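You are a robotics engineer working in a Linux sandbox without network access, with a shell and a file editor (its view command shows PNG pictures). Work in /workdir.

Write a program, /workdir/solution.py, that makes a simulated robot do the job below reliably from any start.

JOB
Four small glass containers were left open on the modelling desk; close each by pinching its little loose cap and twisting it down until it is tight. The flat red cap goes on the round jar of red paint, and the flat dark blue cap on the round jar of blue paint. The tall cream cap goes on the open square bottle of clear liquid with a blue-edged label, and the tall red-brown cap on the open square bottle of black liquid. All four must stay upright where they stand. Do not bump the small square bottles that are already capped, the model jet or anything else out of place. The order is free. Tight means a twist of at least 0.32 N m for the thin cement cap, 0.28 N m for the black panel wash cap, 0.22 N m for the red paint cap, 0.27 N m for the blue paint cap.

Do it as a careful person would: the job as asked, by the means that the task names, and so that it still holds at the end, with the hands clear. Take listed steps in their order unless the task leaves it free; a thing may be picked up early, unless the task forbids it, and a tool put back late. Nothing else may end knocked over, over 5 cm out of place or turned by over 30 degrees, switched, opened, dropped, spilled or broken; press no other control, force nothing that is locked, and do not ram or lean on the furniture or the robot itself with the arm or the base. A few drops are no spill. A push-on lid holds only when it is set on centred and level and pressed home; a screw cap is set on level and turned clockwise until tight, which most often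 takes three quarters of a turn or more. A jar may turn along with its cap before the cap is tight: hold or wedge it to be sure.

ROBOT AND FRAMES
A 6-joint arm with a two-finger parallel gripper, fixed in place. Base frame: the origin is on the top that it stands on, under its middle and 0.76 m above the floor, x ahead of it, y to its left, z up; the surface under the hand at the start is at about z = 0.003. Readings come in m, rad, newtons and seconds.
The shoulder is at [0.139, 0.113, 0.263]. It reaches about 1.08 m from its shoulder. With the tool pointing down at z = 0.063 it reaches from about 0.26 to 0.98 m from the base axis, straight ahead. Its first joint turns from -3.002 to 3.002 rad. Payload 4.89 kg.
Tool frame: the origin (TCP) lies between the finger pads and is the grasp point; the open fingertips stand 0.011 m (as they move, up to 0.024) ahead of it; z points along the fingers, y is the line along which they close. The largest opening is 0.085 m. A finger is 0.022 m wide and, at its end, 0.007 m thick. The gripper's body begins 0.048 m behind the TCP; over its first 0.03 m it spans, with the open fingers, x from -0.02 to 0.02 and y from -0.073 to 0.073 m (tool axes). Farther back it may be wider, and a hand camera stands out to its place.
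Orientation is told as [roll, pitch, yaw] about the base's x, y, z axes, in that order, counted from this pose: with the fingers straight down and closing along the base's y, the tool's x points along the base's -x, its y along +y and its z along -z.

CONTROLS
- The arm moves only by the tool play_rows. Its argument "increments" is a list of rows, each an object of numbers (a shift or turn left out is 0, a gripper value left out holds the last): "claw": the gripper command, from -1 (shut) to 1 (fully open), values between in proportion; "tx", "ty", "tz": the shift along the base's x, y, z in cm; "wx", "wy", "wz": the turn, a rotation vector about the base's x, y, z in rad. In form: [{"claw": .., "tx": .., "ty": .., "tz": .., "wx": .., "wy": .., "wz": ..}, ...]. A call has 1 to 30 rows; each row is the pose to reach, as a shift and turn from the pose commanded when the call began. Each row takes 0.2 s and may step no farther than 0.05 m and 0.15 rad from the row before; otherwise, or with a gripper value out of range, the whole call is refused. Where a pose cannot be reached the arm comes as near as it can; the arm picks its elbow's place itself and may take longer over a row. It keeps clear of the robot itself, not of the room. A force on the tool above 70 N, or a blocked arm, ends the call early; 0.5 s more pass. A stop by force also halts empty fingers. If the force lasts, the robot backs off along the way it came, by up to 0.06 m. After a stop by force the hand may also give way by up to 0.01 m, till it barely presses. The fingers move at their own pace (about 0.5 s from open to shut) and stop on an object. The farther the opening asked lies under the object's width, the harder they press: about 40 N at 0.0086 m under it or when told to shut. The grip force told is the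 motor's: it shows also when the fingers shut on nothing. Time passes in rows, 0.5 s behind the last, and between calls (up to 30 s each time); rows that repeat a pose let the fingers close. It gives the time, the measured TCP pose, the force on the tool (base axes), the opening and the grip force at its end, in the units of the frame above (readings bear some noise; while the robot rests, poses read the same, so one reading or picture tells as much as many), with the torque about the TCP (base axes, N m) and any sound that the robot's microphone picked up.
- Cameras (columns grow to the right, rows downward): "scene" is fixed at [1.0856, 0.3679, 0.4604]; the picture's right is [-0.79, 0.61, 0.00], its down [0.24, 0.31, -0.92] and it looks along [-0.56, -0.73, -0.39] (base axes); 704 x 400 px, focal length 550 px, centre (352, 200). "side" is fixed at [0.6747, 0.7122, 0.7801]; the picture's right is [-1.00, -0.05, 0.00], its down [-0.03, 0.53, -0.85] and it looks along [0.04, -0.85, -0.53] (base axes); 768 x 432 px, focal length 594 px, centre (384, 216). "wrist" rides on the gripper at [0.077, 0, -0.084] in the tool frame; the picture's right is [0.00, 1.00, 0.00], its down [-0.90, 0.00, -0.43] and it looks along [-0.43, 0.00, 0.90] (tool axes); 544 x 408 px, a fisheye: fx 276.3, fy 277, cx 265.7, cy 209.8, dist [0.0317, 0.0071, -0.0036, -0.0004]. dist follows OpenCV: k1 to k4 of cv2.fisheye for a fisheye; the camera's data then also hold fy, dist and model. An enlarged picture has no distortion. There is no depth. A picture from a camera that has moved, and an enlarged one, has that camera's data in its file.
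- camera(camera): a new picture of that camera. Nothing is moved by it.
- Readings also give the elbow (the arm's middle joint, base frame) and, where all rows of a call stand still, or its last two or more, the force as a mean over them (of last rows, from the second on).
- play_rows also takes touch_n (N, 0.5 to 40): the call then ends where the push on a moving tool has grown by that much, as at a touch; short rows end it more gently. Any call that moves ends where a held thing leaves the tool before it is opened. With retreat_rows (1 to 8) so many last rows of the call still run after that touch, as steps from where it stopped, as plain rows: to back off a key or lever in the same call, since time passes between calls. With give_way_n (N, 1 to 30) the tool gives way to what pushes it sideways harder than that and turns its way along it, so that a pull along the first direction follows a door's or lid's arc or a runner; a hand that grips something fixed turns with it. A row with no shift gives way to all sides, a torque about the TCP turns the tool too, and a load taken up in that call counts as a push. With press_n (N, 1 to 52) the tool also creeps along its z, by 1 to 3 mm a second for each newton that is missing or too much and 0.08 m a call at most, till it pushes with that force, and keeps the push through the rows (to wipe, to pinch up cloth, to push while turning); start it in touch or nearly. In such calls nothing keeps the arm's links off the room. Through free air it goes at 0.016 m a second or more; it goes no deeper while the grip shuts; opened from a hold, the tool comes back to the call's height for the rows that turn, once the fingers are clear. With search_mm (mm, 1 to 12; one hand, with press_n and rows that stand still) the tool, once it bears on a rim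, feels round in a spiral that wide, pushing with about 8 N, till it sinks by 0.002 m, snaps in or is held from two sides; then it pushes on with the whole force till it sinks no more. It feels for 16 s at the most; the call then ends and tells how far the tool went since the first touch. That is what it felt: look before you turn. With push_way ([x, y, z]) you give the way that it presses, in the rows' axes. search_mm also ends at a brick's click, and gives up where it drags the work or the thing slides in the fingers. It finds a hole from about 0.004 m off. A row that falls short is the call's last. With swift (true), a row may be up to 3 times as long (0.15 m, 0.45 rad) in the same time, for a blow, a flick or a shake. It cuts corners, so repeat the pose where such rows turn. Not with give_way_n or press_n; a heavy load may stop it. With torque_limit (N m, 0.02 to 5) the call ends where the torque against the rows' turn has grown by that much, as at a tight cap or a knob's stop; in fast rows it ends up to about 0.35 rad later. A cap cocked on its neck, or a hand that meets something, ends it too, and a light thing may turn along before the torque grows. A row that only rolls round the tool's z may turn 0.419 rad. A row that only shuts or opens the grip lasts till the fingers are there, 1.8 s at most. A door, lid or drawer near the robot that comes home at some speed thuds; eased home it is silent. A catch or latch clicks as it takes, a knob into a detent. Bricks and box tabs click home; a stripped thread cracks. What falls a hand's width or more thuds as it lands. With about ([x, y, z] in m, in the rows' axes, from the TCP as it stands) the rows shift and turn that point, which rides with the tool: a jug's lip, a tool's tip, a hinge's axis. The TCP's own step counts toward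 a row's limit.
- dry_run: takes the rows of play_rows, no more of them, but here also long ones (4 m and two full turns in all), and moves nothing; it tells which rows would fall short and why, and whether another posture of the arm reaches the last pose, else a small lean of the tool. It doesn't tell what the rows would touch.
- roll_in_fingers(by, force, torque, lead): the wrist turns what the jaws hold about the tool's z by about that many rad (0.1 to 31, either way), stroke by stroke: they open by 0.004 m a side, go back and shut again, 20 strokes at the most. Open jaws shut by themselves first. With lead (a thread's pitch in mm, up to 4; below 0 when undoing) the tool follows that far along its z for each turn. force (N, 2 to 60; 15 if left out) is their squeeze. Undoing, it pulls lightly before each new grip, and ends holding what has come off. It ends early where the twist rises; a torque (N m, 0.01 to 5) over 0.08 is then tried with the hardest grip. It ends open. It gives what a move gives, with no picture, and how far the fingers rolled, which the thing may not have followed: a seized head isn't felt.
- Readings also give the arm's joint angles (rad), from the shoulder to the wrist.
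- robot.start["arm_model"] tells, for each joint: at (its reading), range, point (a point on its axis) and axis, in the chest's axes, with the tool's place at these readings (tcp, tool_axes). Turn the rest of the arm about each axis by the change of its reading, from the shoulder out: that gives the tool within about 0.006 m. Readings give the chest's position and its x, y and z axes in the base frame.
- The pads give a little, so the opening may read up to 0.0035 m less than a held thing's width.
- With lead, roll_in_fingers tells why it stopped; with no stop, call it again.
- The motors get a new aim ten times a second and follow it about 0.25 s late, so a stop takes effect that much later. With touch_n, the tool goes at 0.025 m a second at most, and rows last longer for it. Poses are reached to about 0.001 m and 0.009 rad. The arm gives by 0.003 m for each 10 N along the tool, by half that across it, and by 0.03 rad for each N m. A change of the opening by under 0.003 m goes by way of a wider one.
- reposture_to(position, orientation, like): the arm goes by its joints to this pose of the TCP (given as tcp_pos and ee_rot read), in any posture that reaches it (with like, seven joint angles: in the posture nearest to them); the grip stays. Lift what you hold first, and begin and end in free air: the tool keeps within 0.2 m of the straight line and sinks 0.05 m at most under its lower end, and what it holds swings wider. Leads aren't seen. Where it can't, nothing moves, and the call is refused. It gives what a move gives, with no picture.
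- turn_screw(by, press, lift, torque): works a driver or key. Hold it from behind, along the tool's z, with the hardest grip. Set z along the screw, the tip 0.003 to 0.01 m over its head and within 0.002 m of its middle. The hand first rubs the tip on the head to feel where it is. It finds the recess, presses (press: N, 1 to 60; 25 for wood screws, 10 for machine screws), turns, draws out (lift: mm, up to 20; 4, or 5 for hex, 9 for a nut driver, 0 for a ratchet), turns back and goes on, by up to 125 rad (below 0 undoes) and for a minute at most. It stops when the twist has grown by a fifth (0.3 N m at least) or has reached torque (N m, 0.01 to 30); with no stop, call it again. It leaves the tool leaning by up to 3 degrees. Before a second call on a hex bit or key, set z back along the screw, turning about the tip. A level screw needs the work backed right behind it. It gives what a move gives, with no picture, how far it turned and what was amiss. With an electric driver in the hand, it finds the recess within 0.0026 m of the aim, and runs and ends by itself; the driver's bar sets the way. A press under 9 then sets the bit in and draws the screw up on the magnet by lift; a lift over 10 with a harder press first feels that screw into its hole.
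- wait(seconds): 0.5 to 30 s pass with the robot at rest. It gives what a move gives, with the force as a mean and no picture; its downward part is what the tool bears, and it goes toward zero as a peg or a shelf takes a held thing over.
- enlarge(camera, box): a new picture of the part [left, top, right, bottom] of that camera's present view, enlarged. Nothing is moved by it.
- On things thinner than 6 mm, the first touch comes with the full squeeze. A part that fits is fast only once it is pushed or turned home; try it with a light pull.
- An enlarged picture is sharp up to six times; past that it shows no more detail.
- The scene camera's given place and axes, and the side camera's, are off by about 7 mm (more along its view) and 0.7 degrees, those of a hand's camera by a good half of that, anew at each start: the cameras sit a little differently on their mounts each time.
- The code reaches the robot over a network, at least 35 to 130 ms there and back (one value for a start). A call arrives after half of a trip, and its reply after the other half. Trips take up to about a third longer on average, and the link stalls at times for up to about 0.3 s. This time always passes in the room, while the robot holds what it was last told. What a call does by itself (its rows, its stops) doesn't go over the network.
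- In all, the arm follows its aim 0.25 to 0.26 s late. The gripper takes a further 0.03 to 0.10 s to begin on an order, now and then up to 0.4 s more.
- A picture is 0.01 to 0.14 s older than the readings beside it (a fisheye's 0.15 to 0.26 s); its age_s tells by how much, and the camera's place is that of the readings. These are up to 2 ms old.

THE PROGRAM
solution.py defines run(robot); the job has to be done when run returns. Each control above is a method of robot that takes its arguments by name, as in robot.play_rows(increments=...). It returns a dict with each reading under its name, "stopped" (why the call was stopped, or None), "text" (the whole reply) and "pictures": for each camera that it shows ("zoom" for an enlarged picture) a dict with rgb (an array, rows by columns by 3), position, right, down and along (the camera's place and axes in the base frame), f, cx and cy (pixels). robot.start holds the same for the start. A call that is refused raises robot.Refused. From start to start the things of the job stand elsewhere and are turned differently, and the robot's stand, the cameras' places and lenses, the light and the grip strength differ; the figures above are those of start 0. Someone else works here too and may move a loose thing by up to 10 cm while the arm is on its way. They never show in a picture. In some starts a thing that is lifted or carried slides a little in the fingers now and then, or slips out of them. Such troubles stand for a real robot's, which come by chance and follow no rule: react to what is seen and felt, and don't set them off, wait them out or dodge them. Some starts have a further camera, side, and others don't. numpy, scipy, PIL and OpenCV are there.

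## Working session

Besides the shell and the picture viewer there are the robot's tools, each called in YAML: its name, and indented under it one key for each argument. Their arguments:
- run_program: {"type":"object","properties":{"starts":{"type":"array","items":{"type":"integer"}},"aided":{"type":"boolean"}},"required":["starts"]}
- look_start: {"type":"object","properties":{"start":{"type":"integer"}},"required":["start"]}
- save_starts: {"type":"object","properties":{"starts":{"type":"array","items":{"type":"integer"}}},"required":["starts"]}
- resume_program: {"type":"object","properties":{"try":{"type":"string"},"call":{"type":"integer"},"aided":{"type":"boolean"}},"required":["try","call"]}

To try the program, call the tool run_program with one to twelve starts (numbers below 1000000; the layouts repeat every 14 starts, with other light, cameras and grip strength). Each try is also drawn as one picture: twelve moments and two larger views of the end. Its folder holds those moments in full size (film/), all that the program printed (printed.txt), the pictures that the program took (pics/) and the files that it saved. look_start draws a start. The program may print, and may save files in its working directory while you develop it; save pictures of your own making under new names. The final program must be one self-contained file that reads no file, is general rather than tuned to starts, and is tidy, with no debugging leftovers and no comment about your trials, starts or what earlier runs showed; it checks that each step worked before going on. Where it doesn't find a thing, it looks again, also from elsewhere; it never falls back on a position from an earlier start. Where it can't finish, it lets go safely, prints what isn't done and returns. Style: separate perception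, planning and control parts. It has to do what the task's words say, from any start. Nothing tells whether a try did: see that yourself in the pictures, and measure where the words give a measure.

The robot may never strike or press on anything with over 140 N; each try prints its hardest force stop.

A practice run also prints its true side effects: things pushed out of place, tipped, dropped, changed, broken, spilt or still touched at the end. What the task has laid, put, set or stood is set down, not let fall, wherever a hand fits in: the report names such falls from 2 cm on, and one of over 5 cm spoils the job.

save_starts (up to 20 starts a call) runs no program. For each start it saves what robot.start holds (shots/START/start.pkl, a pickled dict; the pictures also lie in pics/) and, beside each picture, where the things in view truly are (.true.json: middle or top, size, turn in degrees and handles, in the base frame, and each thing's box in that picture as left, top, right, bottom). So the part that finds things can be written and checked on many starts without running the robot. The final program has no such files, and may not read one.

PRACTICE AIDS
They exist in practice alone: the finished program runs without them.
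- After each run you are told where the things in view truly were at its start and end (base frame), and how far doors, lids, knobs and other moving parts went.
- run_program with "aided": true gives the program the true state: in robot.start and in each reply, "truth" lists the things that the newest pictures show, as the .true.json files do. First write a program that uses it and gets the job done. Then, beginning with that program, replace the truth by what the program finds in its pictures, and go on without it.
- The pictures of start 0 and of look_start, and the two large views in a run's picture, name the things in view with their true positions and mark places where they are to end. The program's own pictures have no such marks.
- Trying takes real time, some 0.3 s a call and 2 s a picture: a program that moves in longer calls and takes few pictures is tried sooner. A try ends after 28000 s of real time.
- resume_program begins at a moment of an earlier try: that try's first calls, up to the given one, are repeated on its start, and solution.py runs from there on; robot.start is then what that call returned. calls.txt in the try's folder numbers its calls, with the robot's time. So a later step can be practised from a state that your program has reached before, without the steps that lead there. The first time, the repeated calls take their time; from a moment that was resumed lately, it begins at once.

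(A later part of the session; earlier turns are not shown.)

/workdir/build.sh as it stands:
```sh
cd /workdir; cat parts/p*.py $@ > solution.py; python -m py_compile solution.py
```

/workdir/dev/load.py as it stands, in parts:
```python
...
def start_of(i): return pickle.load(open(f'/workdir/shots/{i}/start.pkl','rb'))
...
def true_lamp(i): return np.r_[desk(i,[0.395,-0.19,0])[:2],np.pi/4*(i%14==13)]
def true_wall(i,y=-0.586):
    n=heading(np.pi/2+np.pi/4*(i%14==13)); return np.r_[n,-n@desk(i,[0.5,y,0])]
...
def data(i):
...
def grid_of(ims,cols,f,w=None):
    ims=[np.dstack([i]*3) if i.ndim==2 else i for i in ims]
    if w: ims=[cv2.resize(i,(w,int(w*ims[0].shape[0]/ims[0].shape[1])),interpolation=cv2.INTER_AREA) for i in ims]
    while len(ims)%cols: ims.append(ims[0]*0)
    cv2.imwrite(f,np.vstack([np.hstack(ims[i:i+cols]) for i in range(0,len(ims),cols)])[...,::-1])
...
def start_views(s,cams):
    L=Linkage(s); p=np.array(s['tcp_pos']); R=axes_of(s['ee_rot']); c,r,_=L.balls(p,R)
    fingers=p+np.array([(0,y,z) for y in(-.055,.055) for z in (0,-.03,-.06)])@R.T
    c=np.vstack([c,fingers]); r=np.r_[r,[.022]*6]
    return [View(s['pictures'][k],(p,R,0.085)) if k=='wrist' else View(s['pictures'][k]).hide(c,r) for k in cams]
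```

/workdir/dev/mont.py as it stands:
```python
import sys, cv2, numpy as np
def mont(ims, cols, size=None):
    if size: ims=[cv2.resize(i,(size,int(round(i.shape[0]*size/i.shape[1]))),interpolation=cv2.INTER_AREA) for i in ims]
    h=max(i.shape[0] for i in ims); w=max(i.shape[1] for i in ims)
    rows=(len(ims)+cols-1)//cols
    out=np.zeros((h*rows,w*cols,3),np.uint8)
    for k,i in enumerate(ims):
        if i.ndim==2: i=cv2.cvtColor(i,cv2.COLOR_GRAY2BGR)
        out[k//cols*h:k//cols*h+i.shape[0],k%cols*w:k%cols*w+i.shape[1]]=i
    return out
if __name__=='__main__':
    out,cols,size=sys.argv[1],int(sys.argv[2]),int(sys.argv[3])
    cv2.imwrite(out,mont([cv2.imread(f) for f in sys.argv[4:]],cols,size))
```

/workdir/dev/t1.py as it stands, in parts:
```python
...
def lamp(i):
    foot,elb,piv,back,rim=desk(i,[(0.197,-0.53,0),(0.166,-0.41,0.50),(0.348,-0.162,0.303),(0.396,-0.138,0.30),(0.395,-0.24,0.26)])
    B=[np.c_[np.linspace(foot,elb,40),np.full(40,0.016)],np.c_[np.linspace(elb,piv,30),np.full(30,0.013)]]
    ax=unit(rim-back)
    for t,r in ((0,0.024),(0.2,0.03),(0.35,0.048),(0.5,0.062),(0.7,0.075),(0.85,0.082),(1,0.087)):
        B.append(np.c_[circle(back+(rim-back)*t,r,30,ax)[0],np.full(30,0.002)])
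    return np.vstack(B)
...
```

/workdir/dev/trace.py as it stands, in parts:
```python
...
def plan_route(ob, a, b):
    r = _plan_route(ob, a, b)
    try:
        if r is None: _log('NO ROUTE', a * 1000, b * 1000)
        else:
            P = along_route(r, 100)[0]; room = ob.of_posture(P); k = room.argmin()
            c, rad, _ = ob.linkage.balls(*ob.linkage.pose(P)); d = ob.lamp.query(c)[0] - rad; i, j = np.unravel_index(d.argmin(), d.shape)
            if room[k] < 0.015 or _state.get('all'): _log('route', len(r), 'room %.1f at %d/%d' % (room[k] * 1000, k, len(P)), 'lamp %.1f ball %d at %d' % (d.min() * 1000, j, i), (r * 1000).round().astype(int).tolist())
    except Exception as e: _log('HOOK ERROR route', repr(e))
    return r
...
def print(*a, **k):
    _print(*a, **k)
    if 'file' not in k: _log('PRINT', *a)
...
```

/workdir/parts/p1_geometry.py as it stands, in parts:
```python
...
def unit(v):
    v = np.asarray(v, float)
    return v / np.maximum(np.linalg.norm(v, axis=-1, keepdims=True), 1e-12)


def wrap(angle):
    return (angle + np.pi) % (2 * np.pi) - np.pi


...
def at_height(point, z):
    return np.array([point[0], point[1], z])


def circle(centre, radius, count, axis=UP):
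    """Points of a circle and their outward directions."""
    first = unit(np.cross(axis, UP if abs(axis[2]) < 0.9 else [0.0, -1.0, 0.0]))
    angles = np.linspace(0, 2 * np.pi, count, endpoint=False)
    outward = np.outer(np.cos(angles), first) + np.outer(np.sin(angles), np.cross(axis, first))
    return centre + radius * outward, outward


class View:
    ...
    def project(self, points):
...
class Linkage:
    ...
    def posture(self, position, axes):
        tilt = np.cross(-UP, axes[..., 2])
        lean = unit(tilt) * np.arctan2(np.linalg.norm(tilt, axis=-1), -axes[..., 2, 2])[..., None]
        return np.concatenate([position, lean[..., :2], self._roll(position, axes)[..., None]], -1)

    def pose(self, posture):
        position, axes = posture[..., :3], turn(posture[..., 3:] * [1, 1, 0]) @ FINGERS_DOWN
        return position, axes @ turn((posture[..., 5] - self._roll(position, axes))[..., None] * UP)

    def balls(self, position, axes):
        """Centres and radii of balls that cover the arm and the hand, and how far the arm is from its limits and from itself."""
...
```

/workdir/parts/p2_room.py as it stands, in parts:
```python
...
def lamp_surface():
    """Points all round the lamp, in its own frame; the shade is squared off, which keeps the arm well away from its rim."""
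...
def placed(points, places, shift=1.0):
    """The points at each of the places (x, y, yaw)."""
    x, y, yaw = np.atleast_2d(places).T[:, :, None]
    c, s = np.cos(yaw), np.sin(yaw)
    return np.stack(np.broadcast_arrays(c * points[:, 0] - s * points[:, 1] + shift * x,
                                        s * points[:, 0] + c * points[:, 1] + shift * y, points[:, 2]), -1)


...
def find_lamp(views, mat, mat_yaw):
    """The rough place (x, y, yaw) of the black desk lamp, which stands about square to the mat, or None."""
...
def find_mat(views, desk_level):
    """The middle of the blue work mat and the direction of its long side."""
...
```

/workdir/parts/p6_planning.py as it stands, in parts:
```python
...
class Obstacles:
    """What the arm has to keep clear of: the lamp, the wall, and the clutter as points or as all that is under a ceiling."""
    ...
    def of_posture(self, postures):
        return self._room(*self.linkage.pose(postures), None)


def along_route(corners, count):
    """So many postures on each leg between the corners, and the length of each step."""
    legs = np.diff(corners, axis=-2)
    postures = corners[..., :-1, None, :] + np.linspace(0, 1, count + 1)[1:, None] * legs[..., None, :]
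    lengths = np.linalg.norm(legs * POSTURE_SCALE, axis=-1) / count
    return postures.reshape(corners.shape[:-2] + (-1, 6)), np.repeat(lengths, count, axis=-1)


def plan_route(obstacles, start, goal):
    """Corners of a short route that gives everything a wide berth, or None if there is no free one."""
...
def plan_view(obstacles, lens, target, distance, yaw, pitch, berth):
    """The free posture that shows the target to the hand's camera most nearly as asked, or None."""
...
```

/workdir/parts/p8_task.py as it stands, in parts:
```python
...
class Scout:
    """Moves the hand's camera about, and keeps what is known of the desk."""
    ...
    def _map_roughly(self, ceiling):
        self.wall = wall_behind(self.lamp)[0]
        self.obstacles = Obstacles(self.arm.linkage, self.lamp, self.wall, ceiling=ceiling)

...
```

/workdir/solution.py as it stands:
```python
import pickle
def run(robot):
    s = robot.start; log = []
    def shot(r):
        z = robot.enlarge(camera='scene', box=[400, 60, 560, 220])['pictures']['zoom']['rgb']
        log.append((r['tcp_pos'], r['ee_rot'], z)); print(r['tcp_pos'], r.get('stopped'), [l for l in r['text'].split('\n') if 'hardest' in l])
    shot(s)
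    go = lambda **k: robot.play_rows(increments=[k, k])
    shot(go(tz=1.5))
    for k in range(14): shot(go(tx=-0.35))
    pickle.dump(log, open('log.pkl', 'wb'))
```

```bash
cd /workdir && sh build.sh dev/trace.py && ls shots | wc -l && ls runs | tr '\n' ' ' | head -c 2000; echo; ls runs/*/cloud.npy | tr '\n' ' ' | head -c 2000; echo; cat dev/mock.py | head -c 9000
```

```text
96
002_start2 003_start2 004_start2 005_start2 006_start2 007_start2 008_start2 009_start2 010_start2 011_start2 012_start2 013_start10 013_start12 013_start2 013_start8 014_start2 015_start2 016_start5 017_start13 017_start5 018_start0 018_start1 018_start2 018_start3 018_start4 018_start5 018_start6 019_start10 019_start11 019_start12 019_start13 019_start7 019_start8 019_start9 020_start10 020_start13 020_start4 022_start2 023_start0 023_start10 023_start13 023_start3 023_start4 023_start5 023_start6 023_start8 023_start9 024_start2 025_start2 026_start2 027_start43 027_start44 027_start46 027_start47 027_start48 027_start49 027_start51 027_start53 027_start54 027_start55 028_start43 028_start44 028_start47 028_start49 028_start51 028_start53 028_start54 028_start55 029_start100 029_start101 029_start102 029_start103 029_start104 029_start105 029_start106 031_start105 032_start105 033_start105 
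runs/022_start2/cloud.npy runs/023_start0/cloud.npy runs/023_start10/cloud.npy runs/023_start13/cloud.npy runs/023_start3/cloud.npy runs/023_start4/cloud.npy runs/023_start5/cloud.npy runs/023_start6/cloud.npy runs/023_start8/cloud.npy runs/023_start9/cloud.npy runs/027_start43/cloud.npy runs/027_start44/cloud.npy runs/027_start46/cloud.npy runs/027_start47/cloud.npy runs/027_start48/cloud.npy runs/027_start49/cloud.npy runs/027_start51/cloud.npy runs/027_start53/cloud.npy runs/027_start54/cloud.npy runs/027_start55/cloud.npy runs/028_start43/cloud.npy runs/028_start44/cloud.npy runs/028_start47/cloud.npy runs/028_start49/cloud.npy runs/028_start51/cloud.npy runs/028_start53/cloud.npy runs/028_start54/cloud.npy runs/028_start55/cloud.npy runs/029_start100/cloud.npy runs/029_start101/cloud.npy runs/029_start103/cloud.npy runs/029_start104/cloud.npy runs/029_start105/cloud.npy runs/029_start106/cloud.npy runs/031_start105/cloud.npy 
import sys; sys.path.insert(0,'/workdir/dev')
from load import *
class Refused(Exception): pass
class Fake:
    Refused=Refused
    def __init__(s,n,faults):
        s.start=start_of(n); s.p=np.array(s.start['tcp_pos']); s.R=axes_of(s.start['ee_rot']); s.w=0.085
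        T=truth(n); T.update({k:dict(centre=desk(n,[x,y,0]),foot_top_z=[z]) for k,x,y,z in(('red paint cap',.8,-.04,.005),('blue paint cap',.85,-.22,.005),('black panel wash cap',.87,-.12,.005),('thin cement cap',.711,-.52,.001))}); s.at={}
        for j in JOBS:
            for k in (j.cap,j.container): s.at[k]=at_height(T[k.name]['centre'],T[k.name]['foot_top_z'][0])
        s.ang={j:0.0 for j in JOBS}; s.held=None; s.faults=faults; s.n=0; s.tight={j:0 for j in JOBS}
    def fault(s,name):
        if s.faults.get(name,0)>0: s.faults[name]-=1; print('   FAULT',name); return True
    def over(s,j): return np.linalg.norm((s.at[j.cap]-s.at[j.container])[:2])<0.006
    def pen(s):
        if s.held:
            j,h=s.held; f=s.p+s.R@h; s.at[j.cap]=f.copy()
            floor=j.seat(s.at[j.container])[2]+0.004*(1-min(s.ang[j],6)/6) if s.over(j) else 0.004
            s.at[j.cap][2]=max(f[2],floor); return max(floor-f[2],0),j
        if s.w<0.005:
            tip=s.p+s.R@(tip_ahead(0)*UP)
            for j in JOBS:
                if np.linalg.norm((tip-s.at[j.cap])[:2])<0.02: return max(s.at[j.cap][2]+j.cap.height-tip[2],0),j
        return 0,None
    def play_rows(s,increments,touch_n=None,torque_limit=None,**o):
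        s.n+=1; assert 1<=len(increments)<=30,len(increments)
        p0,R0=s.p.copy(),s.R.copy(); last=np.zeros(6); stop=None; rows=[]
        for r in increments:
            v=np.array([r[k] for k in('tx','ty','tz','wx','wy','wz')])*[.01,.01,.01,1,1,1]; rows.append(v)
            assert np.linalg.norm((v-last)[:3])<=0.05 and np.linalg.norm((v-last)[3:])<=0.15,(v,last); last=v
        w=(increments[0]['claw']+1)/2*0.085
        if s.held and w>2*s.held[0].cap.radius:
            j=s.held[0]; s.held=None
            if not s.over(j): s.at[j.cap][2]=0.004
        if not s.held:
            was=s.w; s.w=w
            for j in JOBS:
                h=s.R.T@(s.at[j.cap]-s.p)
                if w<2*j.cap.radius<was and np.linalg.norm(h[:2])<0.02 and 0<h[2]<0.045 and not s.fault('miss'): s.held=j,h; s.w=2*j.cap.radius
        last=np.zeros(6)
        for v in rows:
            s.p,s.R=p0+v[:3],turn(v[3:])@R0
            pen,j=s.pen()
            if s.held and pen==0 and s.at[j.cap][2]>0.08 and s.fault('slip'):
                s.at[j.cap][2]=0.004; s.held=None; s.w=0; stop='held thing left'; break
            if touch_n and pen>0: stop='touch'
            if pen>0.03 and s.fault('force'): stop='force'
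            if torque_limit and pen>0:
                s.ang[j]+=last[5]-v[5]
                if v[5]<0 and s.ang[j]<0.3 and s.fault('stall'): stop='torque'; s.ang[j]=0
                if s.ang[j]>6:
                    s.ang[j]=6
                    if s.held or not s.fault('spin'): stop='torque'; s.tight[j]=max(s.tight[j],torque_limit)
            last=v
            if stop: s.p=s.p+pen*UP; break
        pen,_=s.pen()
        return dict(tcp_pos=s.p+pen*UP,ee_rot=Rotation.from_matrix(s.R@FINGERS_DOWN).as_euler('xyz'),force=[0,0,pen/0.55e-3],width=s.w,stopped=stop)
def go(n,faults):
    f=Fake(n,faults)
    def survey(s):
        s.lamp=true_lamp(n); s.wall=true_wall(n); s.mat=desk(n,[0.7,-0.2,0.004]); s.cloud=np.load(glob.glob(f'/workdir/runs/023_start{n}/cloud.npy')[0]).astype(float); s._map()
    def locate(s,k):
        if f.fault('lost'): s.note(k,None); raise Setback('lost')
        s.face(f.at[k],0.2,0.0,0.0,0.02); s._vacate(k,f.at[k]); s.note(k,f.at[k].copy()); return s.places[k]
    def glance(s,k,within):
        if k.shoulder>0.03 and f.fault('move'): f.at[k]=f.at[k]+[0.004,0,0]
        return f.at[k].copy() if np.linalg.norm(f.at[k]-s.places[k])<within else None
    Scout.survey=Scout.survey_again=survey; Scout.locate=locate; Scout.glance=glance
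    Arm._flex=lambda s,p,a,pv: np.r_[0,0,0.55e-3,0,0,0]
    run(f); print('calls',f.n,'tight',[round(v,3) for v in f.tight.values()],'held',f.held, 'z',f.p[2].round(3))
if __name__=='__main__':
    go(int(sys.argv[1]),{a.split('=')[0]:int(a.split('=')[1]) for a in sys.argv[2:]})
```

```bash
cd /workdir && cat > dev/t34.py <<'EOF'
import sys; sys.path.insert(0,'/workdir/dev')
from load import *
import time
np.set_printoptions(precision=3,suppress=True,linewidth=200)
noside=sys.argv[1]=='noside'
for n in map(int,sys.argv[2:]):
    s=start_of(n)
    if noside:
        if 'side' not in s['pictures']: continue
        s['pictures'].pop('side')
    class R:
        start=s
        class Refused(Exception): pass
    t=time.time()
    arm=Arm(R); sc=Scout(arm)
    views=sc.first_views; mat=find_mat(views,0.0); lamp=mat and find_lamp(views,*mat)
    if lamp is None: print(n,n%14,list(s['pictures']),'NO LAMP',mat); continue
    err=(lamp-true_lamp(n)); err[2]=wrap(err[2])
    sc.mat,sc.lamp=mat[0],lamp
    true=Obstacles(arm.linkage,true_lamp(n),true_wall(n),ceiling=0.0)
    toward=unit(at_height(lamp,0.0)-sc.mat); sc._map_roughly(min(TALLEST_CLUTTER,arm.position[2]-0.05))
    goal=plan_view(sc.obstacles,sc.eye.in_tool.position,sc.mat+0.32*toward+0.24*UP,0.42,np.arctan2(toward[1],toward[0])-0.3,-0.9,0.05)
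    route=None if goal is None else plan_route(sc.obstacles,arm.posture(),goal)
    if route is None: print(n,n%14,len(s['pictures']),'lamp err',err*1000,'NO ROUTE',goal,'start room',sc.obstacles.of_posture(arm.posture()[None]),true.of_posture(arm.posture()[None])); continue
    P=along_route(route,300)[0]; p,a=arm.linkage.pose(P)
    d=np.linalg.norm(Rotation.from_matrix(a[1:]@np.swapaxes(a[:-1],1,2)).as_rotvec(),axis=1)
    room=true.of_posture(P)
    print(n,n%14,len(s['pictures']),'lamp err',(err*1000).round(),'corners',len(route),'true room start %.0f min %.0f'%(room[0]*1000,room.min()*1000),'step %.3f %.4f'%(d.max(),np.linalg.norm(np.diff(p,axis=0),axis=1).max()),'%.0fs'%(time.time()-t),flush=True)
EOF
(OMP_NUM_THREADS=1 python dev/t34.py all $(seq 1000 1029) > tmp/t34a.txt 2>&1 &) ; OMP_NUM_THREADS=1 timeout 560 python dev/t34.py all $(seq 1030 1059) > tmp/t34b.txt 2>&1; cat tmp/t34a.txt tmp/t34b.txt | head -c 9000
```

```text
1000 6 3 lamp err [10.  0.  9.] corners 5 true room start 31 min 31 step 0.004 0.0004 7s
1001 7 3 lamp err [13. 12. -3.] corners 5 true room start 26 min 26 step 0.004 0.0005 8s
1002 8 3 lamp err [-1. -5.  3.] corners 2 true room start 45 min 45 step 0.012 0.0014 3s
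1003 9 3 lamp err [-1. -4. 12.] corners 2 true room start -11 min -11 step 0.011 0.0007 4s
1004 10 3 lamp err [-1.  7. 15.] corners 2 true room start 70 min 70 step 0.011 0.0009 3s
1005 11 3 lamp err [ 1. 18. -6.] corners 2 true room start 65 min 64 step 0.010 0.0009 4s
1006 12 3 lamp err [13.  0.  9.] corners 2 true room start 67 min 23 step 0.010 0.0013 4s
1007 13 3 lamp err [-3. -2.  3.] corners 2 true room start 35 min 35 step 0.009 0.0015 4s
1008 0 3 lamp err [-1.  3.  0.] corners 2 true room start 15 min 15 step 0.011 0.0018 3s
1009 1 3 lamp err [  2.   4. -12.] corners 2 true room start 70 min 55 step 0.011 0.0011 3s
1010 2 3 lamp err [-2.  8.  0.] corners 2 true room start 70 min 70 step 0.011 0.0010 3s
1011 3 3 lamp err [0. 6. 0.] corners 2 true room start 10 min 10 step 0.012 0.0017 3s
1012 4 3 lamp err [2. 3. 6.] corners 2 true room start 70 min 70 step 0.009 0.0007 4s
1013 5 3 lamp err [ 4. -3.  0.] corners 5 true room start 3 min 3 step 0.013 0.0005 8s
1014 6 3 lamp err [ 3. -2.  9.] corners 2 true room start -1 min -1 step 0.011 0.0008 3s
1015 7 3 lamp err [ 3. -4.  9.] corners 5 true room start 35 min 35 step 0.005 0.0005 8s
1016 8 3 lamp err [-9.  5. -9.] corners 2 true room start 70 min 56 step 0.011 0.0009 4s
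1017 9 3 lamp err [-34. -63.  12.] corners 2 true room start 5 min -2 step 0.010 0.0008 3s
1018 10 3 lamp err [ 8. -4. -3.] corners 2 true room start 70 min 51 step 0.012 0.0012 3s
1019 11 3 lamp err [ 21.  21. -18.] corners 2 true room start 70 min 70 step 0.011 0.0009 3s
1020 12 3 lamp err [5. 2. 3.] corners 2 true room start 42 min 42 step 0.010 0.0007 3s
1021 13 3 lamp err [-4. 14. -3.] corners 2 true room start 35 min 35 step 0.009 0.0016 3s
1022 0 3 lamp err [ 2. -2. -6.] corners 2 true room start 70 min 70 step 0.010 0.0004 3s
1023 1 3 lamp err [-16.   1.  -3.] corners 2 true room start 17 min 17 step 0.011 0.0009 3s
1024 2 3 lamp err [ -2.  -1. -12.] corners 5 true room start 10 min 10 step 0.006 0.0006 7s
1025 3 3 lamp err [12.  4.  9.] corners 2 true room start 57 min 28 step 0.010 0.0013 4s
1026 4 3 lamp err [-4. -1. -3.] corners 2 true room start 43 min 43 step 0.009 0.0006 4s
1027 5 3 lamp err [ 2. -4.  0.] corners 2 true room start 25 min -0 step 0.011 0.0018 4s
1028 6 3 lamp err [3. 7. 0.] corners 2 true room start 63 min 49 step 0.011 0.0011 4s
1030 8 3 lamp err [ 7. 11. 37.] corners 2 true room start 70 min 70 step 0.010 0.0004 5s
1031 9 3 lamp err [2. 8. 6.] corners 2 true room start 39 min 38 step 0.010 0.0009 4s
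1032 10 3 lamp err [-6.  3. 70.] corners 2 true room start -8 min -8 step 0.011 0.0007 4s
1033 11 3 lamp err [5. 3. 6.] corners 2 true room start 70 min 70 step 0.010 0.0015 4s
1034 12 3 lamp err [ 0. 14. -6.] corners 2 true room start 6 min 6 step 0.011 0.0007 4s
1035 13 3 lamp err [-3. 10. -9.] corners 2 true room start 35 min 35 step 0.009 0.0016 3s
1036 0 3 lamp err [-4. -7.  0.] corners 2 true room start 70 min 70 step 0.011 0.0011 4s
1037 1 3 lamp err [13. -3.  0.] corners 5 true room start 17 min 17 step 0.006 0.0004 7s
1038 2 3 lamp err [ 6. 17.  0.] corners 5 true room start 24 min 23 step 0.005 0.0004 8s
1039 3 3 lamp err [ 2.  2. -9.] corners 5 true room start 59 min 40 step 0.004 0.0006 8s
1040 4 3 lamp err [ 3. -4.  9.] corners 5 true room start 29 min 29 step 0.004 0.0004 7s
1041 5 3 lamp err [5. 7. 9.] corners 2 true room start 57 min 54 step 0.010 0.0010 4s
1042 6 3 lamp err [  7.   7. -12.] corners 2 true room start 70 min 52 step 0.011 0.0007 3s
1043 7 3 lamp err [ 2.  6. -3.] corners 2 true room start 56 min 23 step 0.011 0.0010 4s
1044 8 3 lamp err [ 14.  12. -28.] corners 2 true room start -7 min -16 step 0.012 0.0016 4s
1045 9 3 lamp err [-5.  1.  0.] corners 2 true room start 6 min 6 step 0.011 0.0008 4s
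1046 10 3 lamp err [-2. 19. -6.] corners 2 true room start 70 min 70 step 0.011 0.0010 3s
1047 11 3 lamp err [-18.  13. -19.] corners 2 true room start 41 min 41 step 0.010 0.0007 3s
1048 12 3 lamp err [ -2.  -8. -58.] corners 2 true room start 70 min 70 step 0.010 0.0005 3s
1049 13 3 lamp err [ 9. -4. 12.] corners 2 true room start 35 min 35 step 0.009 0.0016 4s
1050 0 3 lamp err [-7. -2. -6.] corners 2 true room start 70 min 70 step 0.011 0.0010 4s
1051 1 3 lamp err [ 11. -12.   9.] corners 2 true room start 70 min 50 step 0.011 0.0014 4s
1052 2 3 lamp err [ 3.  4. -9.] corners 2 true room start 43 min 43 step 0.010 0.0007 4s
1053 3 3 lamp err [  1. -20.   9.] corners 2 true room start 70 min 59 step 0.012 0.0016 4s
1054 4 3 lamp err [ 1.  3. 21.] corners 2 true room start 35 min 35 step 0.009 0.0006 4s
1055 5 3 lamp err [ -1.  16. -21.] corners 2 true room start 30 min 30 step 0.011 0.0015 4s
1056 6 3 lamp err [ -4.   6. -17.] corners 2 true room start 42 min 42 step 0.011 0.0011 4s
1057 7 3 lamp err [-12. -22.   6.] corners 2 true room start 70 min 56 step 0.012 0.0013 4s
1058 8 3 lamp err [8. 6. 0.] corners 2 true room start 70 min 70 step 0.011 0.0012 5s
1059 9 3 lamp err [-34. -47.  34.] corners 2 true room start 70 min 70 step 0.011 0.0010 4s
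```

```bash
cd /workdir && cat > dev/t35.py <<'EOF'
import sys; sys.path.insert(0,'/workdir/dev')
from load import *
np.set_printoptions(precision=0,suppress=True,linewidth=200)
for n in map(int,sys.argv[1:]):
    s=start_of(n)
    class R:
        start=s
        class Refused(Exception): pass
    arm=Arm(R); sc=Scout(arm)
    views=sc.first_views; mat=find_mat(views,0.0); lamp=mat and find_lamp(views,*mat)
    sc.mat,sc.lamp=mat[0],lamp
    true=Obstacles(arm.linkage,true_lamp(n),true_wall(n),ceiling=0.0)
    toward=unit(at_height(lamp,0.0)-sc.mat); sc._map_roughly(min(TALLEST_CLUTTER,arm.position[2]-0.05))
    goal=plan_view(sc.obstacles,sc.eye.in_tool.position,sc.mat+0.32*toward+0.24*UP,0.42,np.arctan2(toward[1],toward[0])-0.3,-0.9,0.05)
    route=plan_route(sc.obstacles,arm.posture(),goal)
    print(n,(route*1000).round().tolist())
    P=np.vstack([route[:1],along_route(route,20 if len(route)==2 else 5)[0]])
    c,r,own=arm.linkage.balls(*arm.linkage.pose(P))
    d=true.lamp.query(c)[0]-r; w=c@true.wall[:3]+true.wall[3]-r
    print(' believed',sc.obstacles.of_posture(P)*1000)
    print(' lamp',d.min(1)*1000,'ball',d.argmin(1)); k=np.unravel_index(d.argmin(),d.shape); print('  nearest lamp point',true.lamp.data[true.lamp.query(c[k])[1]]*1000,'ball at',c[k]*1000)
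    print(' wall',w.min(1)*1000); print(' own',own*1000)
EOF
OMP_NUM_THREADS=1 python dev/t35.py 1003 1014 1017 1027 1032 1044 | head -c 7000
```

```text
1003 [[485.0, -281.0, 321.0, 0.0, -0.0, -849.0], [613.0, -165.0, 447.0, -121.0, 892.0, 2815.0]]
 believed [-10.  -7.  -3.   4.   9.  16.  25.  34.  44.  55.  66.  70.  70.  70.  70.  70.  70.  70.  70.  70.  56.]
 lamp [-11.  -5.  -3.   4.  10.  15.  24.  33.  43.  54.  65.  76.  88.  97. 107. 117. 127. 137. 148. 158. 168.] ball [59 51 51 51 55 55 55 55 55 55 55 55 51 51 51 51 51 51 51 51 51]
  nearest lamp point [ 480. -260.  312.] ball at [ 485. -261.  311.]
 wall [232. 232. 233. 234. 235. 237. 238. 240. 242. 244. 247. 249. 252. 255. 257. 260. 264. 267. 270. 274. 277.]
 own [125. 129. 132. 136. 140. 144. 148. 152. 157. 161. 165. 169. 174. 178. 182. 186. 171. 141. 113.  84.  56.]
1014 [[560.0, -281.0, 256.0, 0.0, -0.0, -747.0], [613.0, -165.0, 446.0, -117.0, 892.0, 2817.0]]
 believed [-3. 10. 27. 47. 57. 58. 58. 60. 65. 70. 70. 70. 70. 70. 70. 70. 70. 70. 70. 70. 56.]
 lamp [ -1.  12.  29.  48.  60.  62.  62.  64.  68.  74.  81.  89.  98. 108. 117. 125. 133. 141. 150. 159. 168.] ball [49 49 49 49 53 53 55 55 55 55 55 55 55 55 51 51 51 51 51 51 51]
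  nearest lamp point [ 468. -270.  336.] ball at [ 478. -281.  353.]
 wall [213. 215. 218. 220. 223. 226. 229. 232. 235. 238. 241. 245. 248. 251. 255. 258. 262. 265. 269. 273. 277.]
 own [147. 149. 152. 155. 158. 161. 164. 167. 171. 174. 177. 180. 183. 186. 189. 186. 159. 132. 106.  81.  56.]
1017 [[546.0, -300.0, 246.0, 0.0, -0.0, -790.0], [608.0, -175.0, 446.0, -269.0, 859.0, 2702.0]]
 believed [ 7. 26. 44. 54. 64. 70. 70. 70. 70. 70. 70. 70. 70. 70. 70. 70. 70. 70. 70. 70. 70.]
 lamp [  6.  -1.  12.  29.  48.  53.  53.  53.  55.  60.  67.  75.  84.  94. 104. 113. 122. 131. 141. 150. 160.] ball [49 49 49 49 49 54 55 55 55 55 55 55 55 55 55 51 51 51 51 51 51]
  nearest lamp point [ 463. -270.  338.] ball at [ 472. -280.  356.]
 wall [201. 205. 210. 214. 218. 223. 227. 232. 237. 241. 246. 251. 256. 261. 266. 271. 276. 281. 286. 291. 297.]
 own [146. 148. 150. 153. 155. 158. 161. 164. 166. 169. 172. 175. 178. 181. 184. 187. 190. 172. 145. 119.  93.]
1027 [[209.0, -488.0, 419.0, 0.0, -0.0, -1541.0], [604.0, -115.0, 446.0, -288.0, 853.0, 2750.0]]
 believed [-12.   8.  -1.  12.  42.  66.  70.  70.  70.  68.  63.  60.  61.  65.  70.  70.  70.  70.  70.  70.  70.]
 lamp [ 24.  26.   2.  13.  43.  66.  85.  89.  79.  70.  64.  61.  62.  66.  73.  84. 100. 118. 138. 160. 182.] ball [56 49 49 49 49 49 51 51 59 59 59 59 59 59 51 51 51 51 51 51 51]
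  nearest lamp point [ 175. -405.  507.] ball at [ 178. -424.  524.]
 wall [ 28.  48.  70.  92. 115. 140. 156. 173. 190. 208. 227. 242. 251. 260. 271. 282. 294. 307. 321. 336. 351.]
 own [126. 122. 119. 117. 116. 116. 117. 119. 121. 125. 129. 134. 139. 145. 152. 159. 166. 174. 181. 156. 110.]
1032 [[427.0, -135.0, 336.0, 0.0, -0.0, -703.0], [608.0, -167.0, 446.0, -83.0, 896.0, 2834.0]]
 believed [-4.  5. 12. 19. 25. 33. 41. 49. 58. 67. 70. 70. 70. 70. 70. 70. 70. 70. 70. 70. 60.]
 lamp [ -8.  -1.   8.  17.  26.  33.  41.  50.  59.  68.  77.  85.  93. 102. 110. 119. 128. 136. 145. 154. 163.] ball [51 51 51 51 55 55 55 55 55 55 51 51 51 51 51 51 51 51 51 51 51]
  nearest lamp point [ 421. -146.  320.] ball at [ 427. -135.  326.]
 wall [350. 344. 338. 332. 327. 322. 318. 314. 310. 306. 302. 298. 295. 291. 288. 285. 281. 278. 275. 272. 269.]
 own [ 86.  92.  98. 105. 111. 117. 124. 130. 136. 142. 148. 155. 161. 167. 172. 178. 184. 163. 128.  94.  60.]
1044 [[248.0, -404.0, 299.0, 2.0, -0.0, -1439.0], [606.0, -108.0, 446.0, -257.0, 862.0, 2779.0]]
 believed [-21.  -3.  14.  -7.  -8.  14.  21.  14.   2.  -6.  -2.   5.  15.  28.  44.  63.  70.  70.  70.  70.  70.]
 lamp [ -8.  16.   4. -15.  -3.  17.  11.   3. -10.  -8.  -2.   7.  19.  34.  53.  74.  96. 118. 141. 164. 187.] ball [49 49 49 49 49 57 58 59 59 59 59 59 51 51 51 51 51 51 51 51 51]
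  nearest lamp point [ 233. -318.  429.] ball at [ 239. -324.  426.]
 wall [111. 128. 145. 163. 182. 202. 217. 230. 243. 253. 259. 265. 271. 279. 287. 296. 306. 316. 328. 339. 351.]
 own [104. 103. 103. 104. 105. 107. 110. 114. 118. 123. 129. 134. 141. 147. 154. 161. 168. 176. 183. 152. 103.]
```

```bash
cd /workdir && (OMP_NUM_THREADS=1 python dev/t34.py noside $(seq 1000 1029) > tmp/t34a.txt 2>&1 &) ; OMP_NUM_THREADS=1 timeout 560 python dev/t34.py noside $(seq 1030 1059) > tmp/t34b.txt 2>&1; sleep 20; cat tmp/t34a.txt tmp/t34b.txt | cut -c1-95 | head -c 9000
```

```text
1000 6 2 lamp err [ 9. -1.  9.] corners 5 true room start 31 min 31 step 0.003 0.0006 8s
1001 7 2 lamp err [ 11.  21. -18.] corners 5 true room start 26 min 26 step 0.005 0.0005 8s
1002 8 2 lamp err [ 1. -2.  0.] corners 2 true room start 45 min 45 step 0.012 0.0014 2s
1003 9 2 lamp err [-1. -4. 12.] corners 2 true room start -11 min -11 step 0.010 0.0008 3s
1004 10 ['scene', 'wrist'] NO LAMP (array([ 0.68 , -0.155,  0.   ]), np.float64(3.1415926535897
1005 11 2 lamp err [  3.  14. -12.] corners 2 true room start 65 min 64 step 0.010 0.0009 3s
1006 12 2 lamp err [9. 1. 9.] corners 2 true room start 67 min 34 step 0.011 0.0011 3s
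1007 13 2 lamp err [ -6.  17. -15.] corners 2 true room start 35 min 35 step 0.009 0.0015 3s
1008 0 2 lamp err [1. 1. 5.] corners 2 true room start 15 min 15 step 0.011 0.0019 3s
1009 1 2 lamp err [ 13.  10. -27.] corners 2 true room start 70 min 55 step 0.011 0.0011 3s
1010 2 2 lamp err [12. 14.  0.] corners 2 true room start 70 min 70 step 0.011 0.0010 3s
1011 3 2 lamp err [ 1. 13. -6.] corners 2 true room start 10 min 10 step 0.012 0.0017 2s
1012 4 ['scene', 'wrist'] NO LAMP (array([ 0.73 , -0.155,  0.   ]), np.float64(3.14159265358979
1013 5 2 lamp err [-2. -7.  0.] corners 5 true room start 3 min 3 step 0.009 0.0009 6s
1014 6 2 lamp err [ -44. -135.    9.] corners 2 true room start -1 min -1 step 0.010 0.0007 3s
1015 7 2 lamp err [9. 6. 0.] corners 5 true room start 35 min 30 step 0.005 0.0006 7s
1016 8 2 lamp err [ -449.  -764. -1380.] corners 2 true room start 70 min 70 step 0.009 0.0010 
1017 9 2 lamp err [-2. -4. 12.] corners 5 true room start 6 min 6 step 0.008 0.0004 6s
1018 10 ['scene', 'wrist'] NO LAMP (array([ 0.68, -0.14,  0.  ]), np.float64(0.0))
1019 11 2 lamp err [ 17.  18. -18.] corners 2 true room start 70 min 70 step 0.011 0.0009 2s
1020 12 2 lamp err [  5.   2. -12.] corners 2 true room start 42 min 42 step 0.010 0.0007 2s
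1021 13 2 lamp err [-5.  7. -6.] corners 2 true room start 35 min 35 step 0.009 0.0016 2s
1022 0 2 lamp err [ -1.   9. -12.] corners 2 true room start 70 min 70 step 0.010 0.0004 3s
1023 1 2 lamp err [ -86. -175.  -34.] corners 2 true room start 17 min 17 step 0.010 0.0008 3s
1024 2 2 lamp err [ 2. -1. -6.] corners 5 true room start 10 min 10 step 0.008 0.0007 11s
1025 3 2 lamp err [-15. -31.  12.] corners 2 true room start 57 min 41 step 0.011 0.0012 3s
1026 4 2 lamp err [ -1.  -1. -12.] corners 2 true room start 43 min 43 step 0.009 0.0006 3s
1027 5 2 lamp err [ 2. -4.  0.] corners 2 true room start 25 min -0 step 0.011 0.0018 3s
1028 6 2 lamp err [ 12.  22. -24.] corners 2 true room start 63 min 29 step 0.011 0.0012 3s
1029 7 2 lamp err [-3. -6. -6.] corners 5 true room start 23 min 23 step 0.006 0.0006 7s
1030 8 2 lamp err [11.  6. 27.] corners 2 true room start 70 min 70 step 0.010 0.0004 3s
1031 9 2 lamp err [3. 0. 9.] corners 2 true room start 39 min 39 step 0.010 0.0009 3s
1032 10 2 lamp err [-5.  7. 89.] corners 2 true room start -8 min -8 step 0.011 0.0007 3s
1033 11 ['scene', 'wrist'] NO LAMP (array([ 0.7 , -0.14,  0.  ]), np.float64(3.141592653589793)
1034 12 2 lamp err [ 0. 14. -6.] corners 2 true room start 6 min 6 step 0.011 0.0007 4s
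1035 13 2 lamp err [-7. 12. -6.] corners 2 true room start 35 min 35 step 0.009 0.0016 3s
1036 0 2 lamp err [-2. -9.  0.] corners 2 true room start 70 min 70 step 0.011 0.0011 3s
1037 1 2 lamp err [21. 21.  9.] corners 2 true room start 18 min -5 step 0.011 0.0013 3s
1038 2 2 lamp err [ 5. 14. 15.] corners 5 true room start 24 min 24 step 0.005 0.0004 8s
1039 3 ['scene', 'wrist'] NO LAMP (array([ 0.69, -0.16,  0.  ]), np.float64(3.141592653589793))
1040 4 2 lamp err [ 2. -3.  9.] corners 5 true room start 29 min 29 step 0.004 0.0004 6s
1041 5 2 lamp err [ 5. 47. 27.] corners 2 true room start 57 min 55 step 0.011 0.0010 2s
1042 6 2 lamp err [  4.  13. -15.] corners 2 true room start 70 min 70 step 0.010 0.0005 2s
1043 7 2 lamp err [ 8.  7. -3.] corners 2 true room start 56 min 23 step 0.011 0.0010 3s
1044 8 2 lamp err [22. 17.  0.] corners 5 true room start -9 min -23 step 0.007 0.0013 8s
1045 9 2 lamp err [-3.  2. -6.] corners 2 true room start 6 min 6 step 0.011 0.0008 3s
1046 10 2 lamp err [-2. 19. -6.] corners 2 true room start 70 min 70 step 0.011 0.0010 3s
1047 11 2 lamp err [-98. -68.  18.] corners 2 true room start 41 min 41 step 0.010 0.0007 3s
1048 12 2 lamp err [ -2.  -8. -61.] corners 2 true room start 70 min 70 step 0.010 0.0005 3s
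1049 13 2 lamp err [15. -6. 18.] corners 2 true room start 35 min 35 step 0.009 0.0016 2s
1050 0 2 lamp err [0. 2. 0.] corners 2 true room start 70 min 70 step 0.011 0.0010 2s
1051 1 2 lamp err [ 8. -5.  7.] corners 2 true room start 70 min 58 step 0.011 0.0014 2s
1052 2 2 lamp err [-3. 13. -9.] corners 2 true room start 43 min 43 step 0.010 0.0007 2s
1053 3 2 lamp err [34. 29. -3.] corners 2 true room start 70 min 70 step 0.011 0.0013 2s
1054 4 2 lamp err [  6.  10. -21.] corners 2 true room start 35 min 35 step 0.009 0.0006 3s
1055 5 2 lamp err [11. 16. -9.] corners 2 true room start 30 min 30 step 0.011 0.0015 3s
1056 6 2 lamp err [ -62. -111.  -27.] corners 2 true room start 42 min 42 step 0.010 0.0011 3s
1057 7 2 lamp err [ -9. -24.   4.] corners 2 true room start 70 min 64 step 0.012 0.0013 4s
1058 8 2 lamp err [11.  4.  0.] corners 2 true room start 70 min 70 step 0.011 0.0012 3s
1059 9 2 lamp err [19.  3.  6.] corners 2 true room start 70 min 70 step 0.011 0.0010 4s
```

```bash
cd /workdir && for d in shots/*; do ls $d/pics | grep -c "side.png"; done | sort | uniq -c; cat > dev/t36.py <<'EOF'
import sys; sys.path.insert(0,'/workdir/dev')
from load import *
ims=[]
for n in map(int,sys.argv[1:]):
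    s=start_of(n); s['pictures'].pop('side')
    class R:
        start=s
        class Refused(Exception): pass
    arm=Arm(R); sc=Scout(arm); print(n,arm.position.round(3))
    row=[]
    for v in sc.first_views:
        im=v.rgb.copy(); im[~v.clear]=im[~v.clear]//2+[100,0,0]
        for p in v.project(placed(lamp_surface(),true_lamp(n))[0][::40]): cv2.circle(im,p.astype(int),1,(0,255,0),-1)
        row.append(cv2.resize(im,(int(im.shape[1]*280/im.shape[0]),280),interpolation=cv2.INTER_AREA))
    ims.append(np.hstack(row))
grid_of(ims,2,'tmp/a.png')
EOF
python dev/t36.py 1004 1012 1018 1033 1039 1016 1014 1023 1047 1056
```

```text
     96 1
1004 [0.634 0.058 0.233]
1012 [0.602 0.037 0.247]
1018 [0.526 0.152 0.33 ]
1033 [0.758 0.207 0.156]
1039 [ 0.473 -0.416  0.259]
1016 [0.559 0.03  0.255]
1014 [ 0.56  -0.281  0.256]
1023 [ 0.495 -0.344  0.268]
1047 [ 0.571 -0.149  0.239]
1056 [ 0.427 -0.432  0.318]
```

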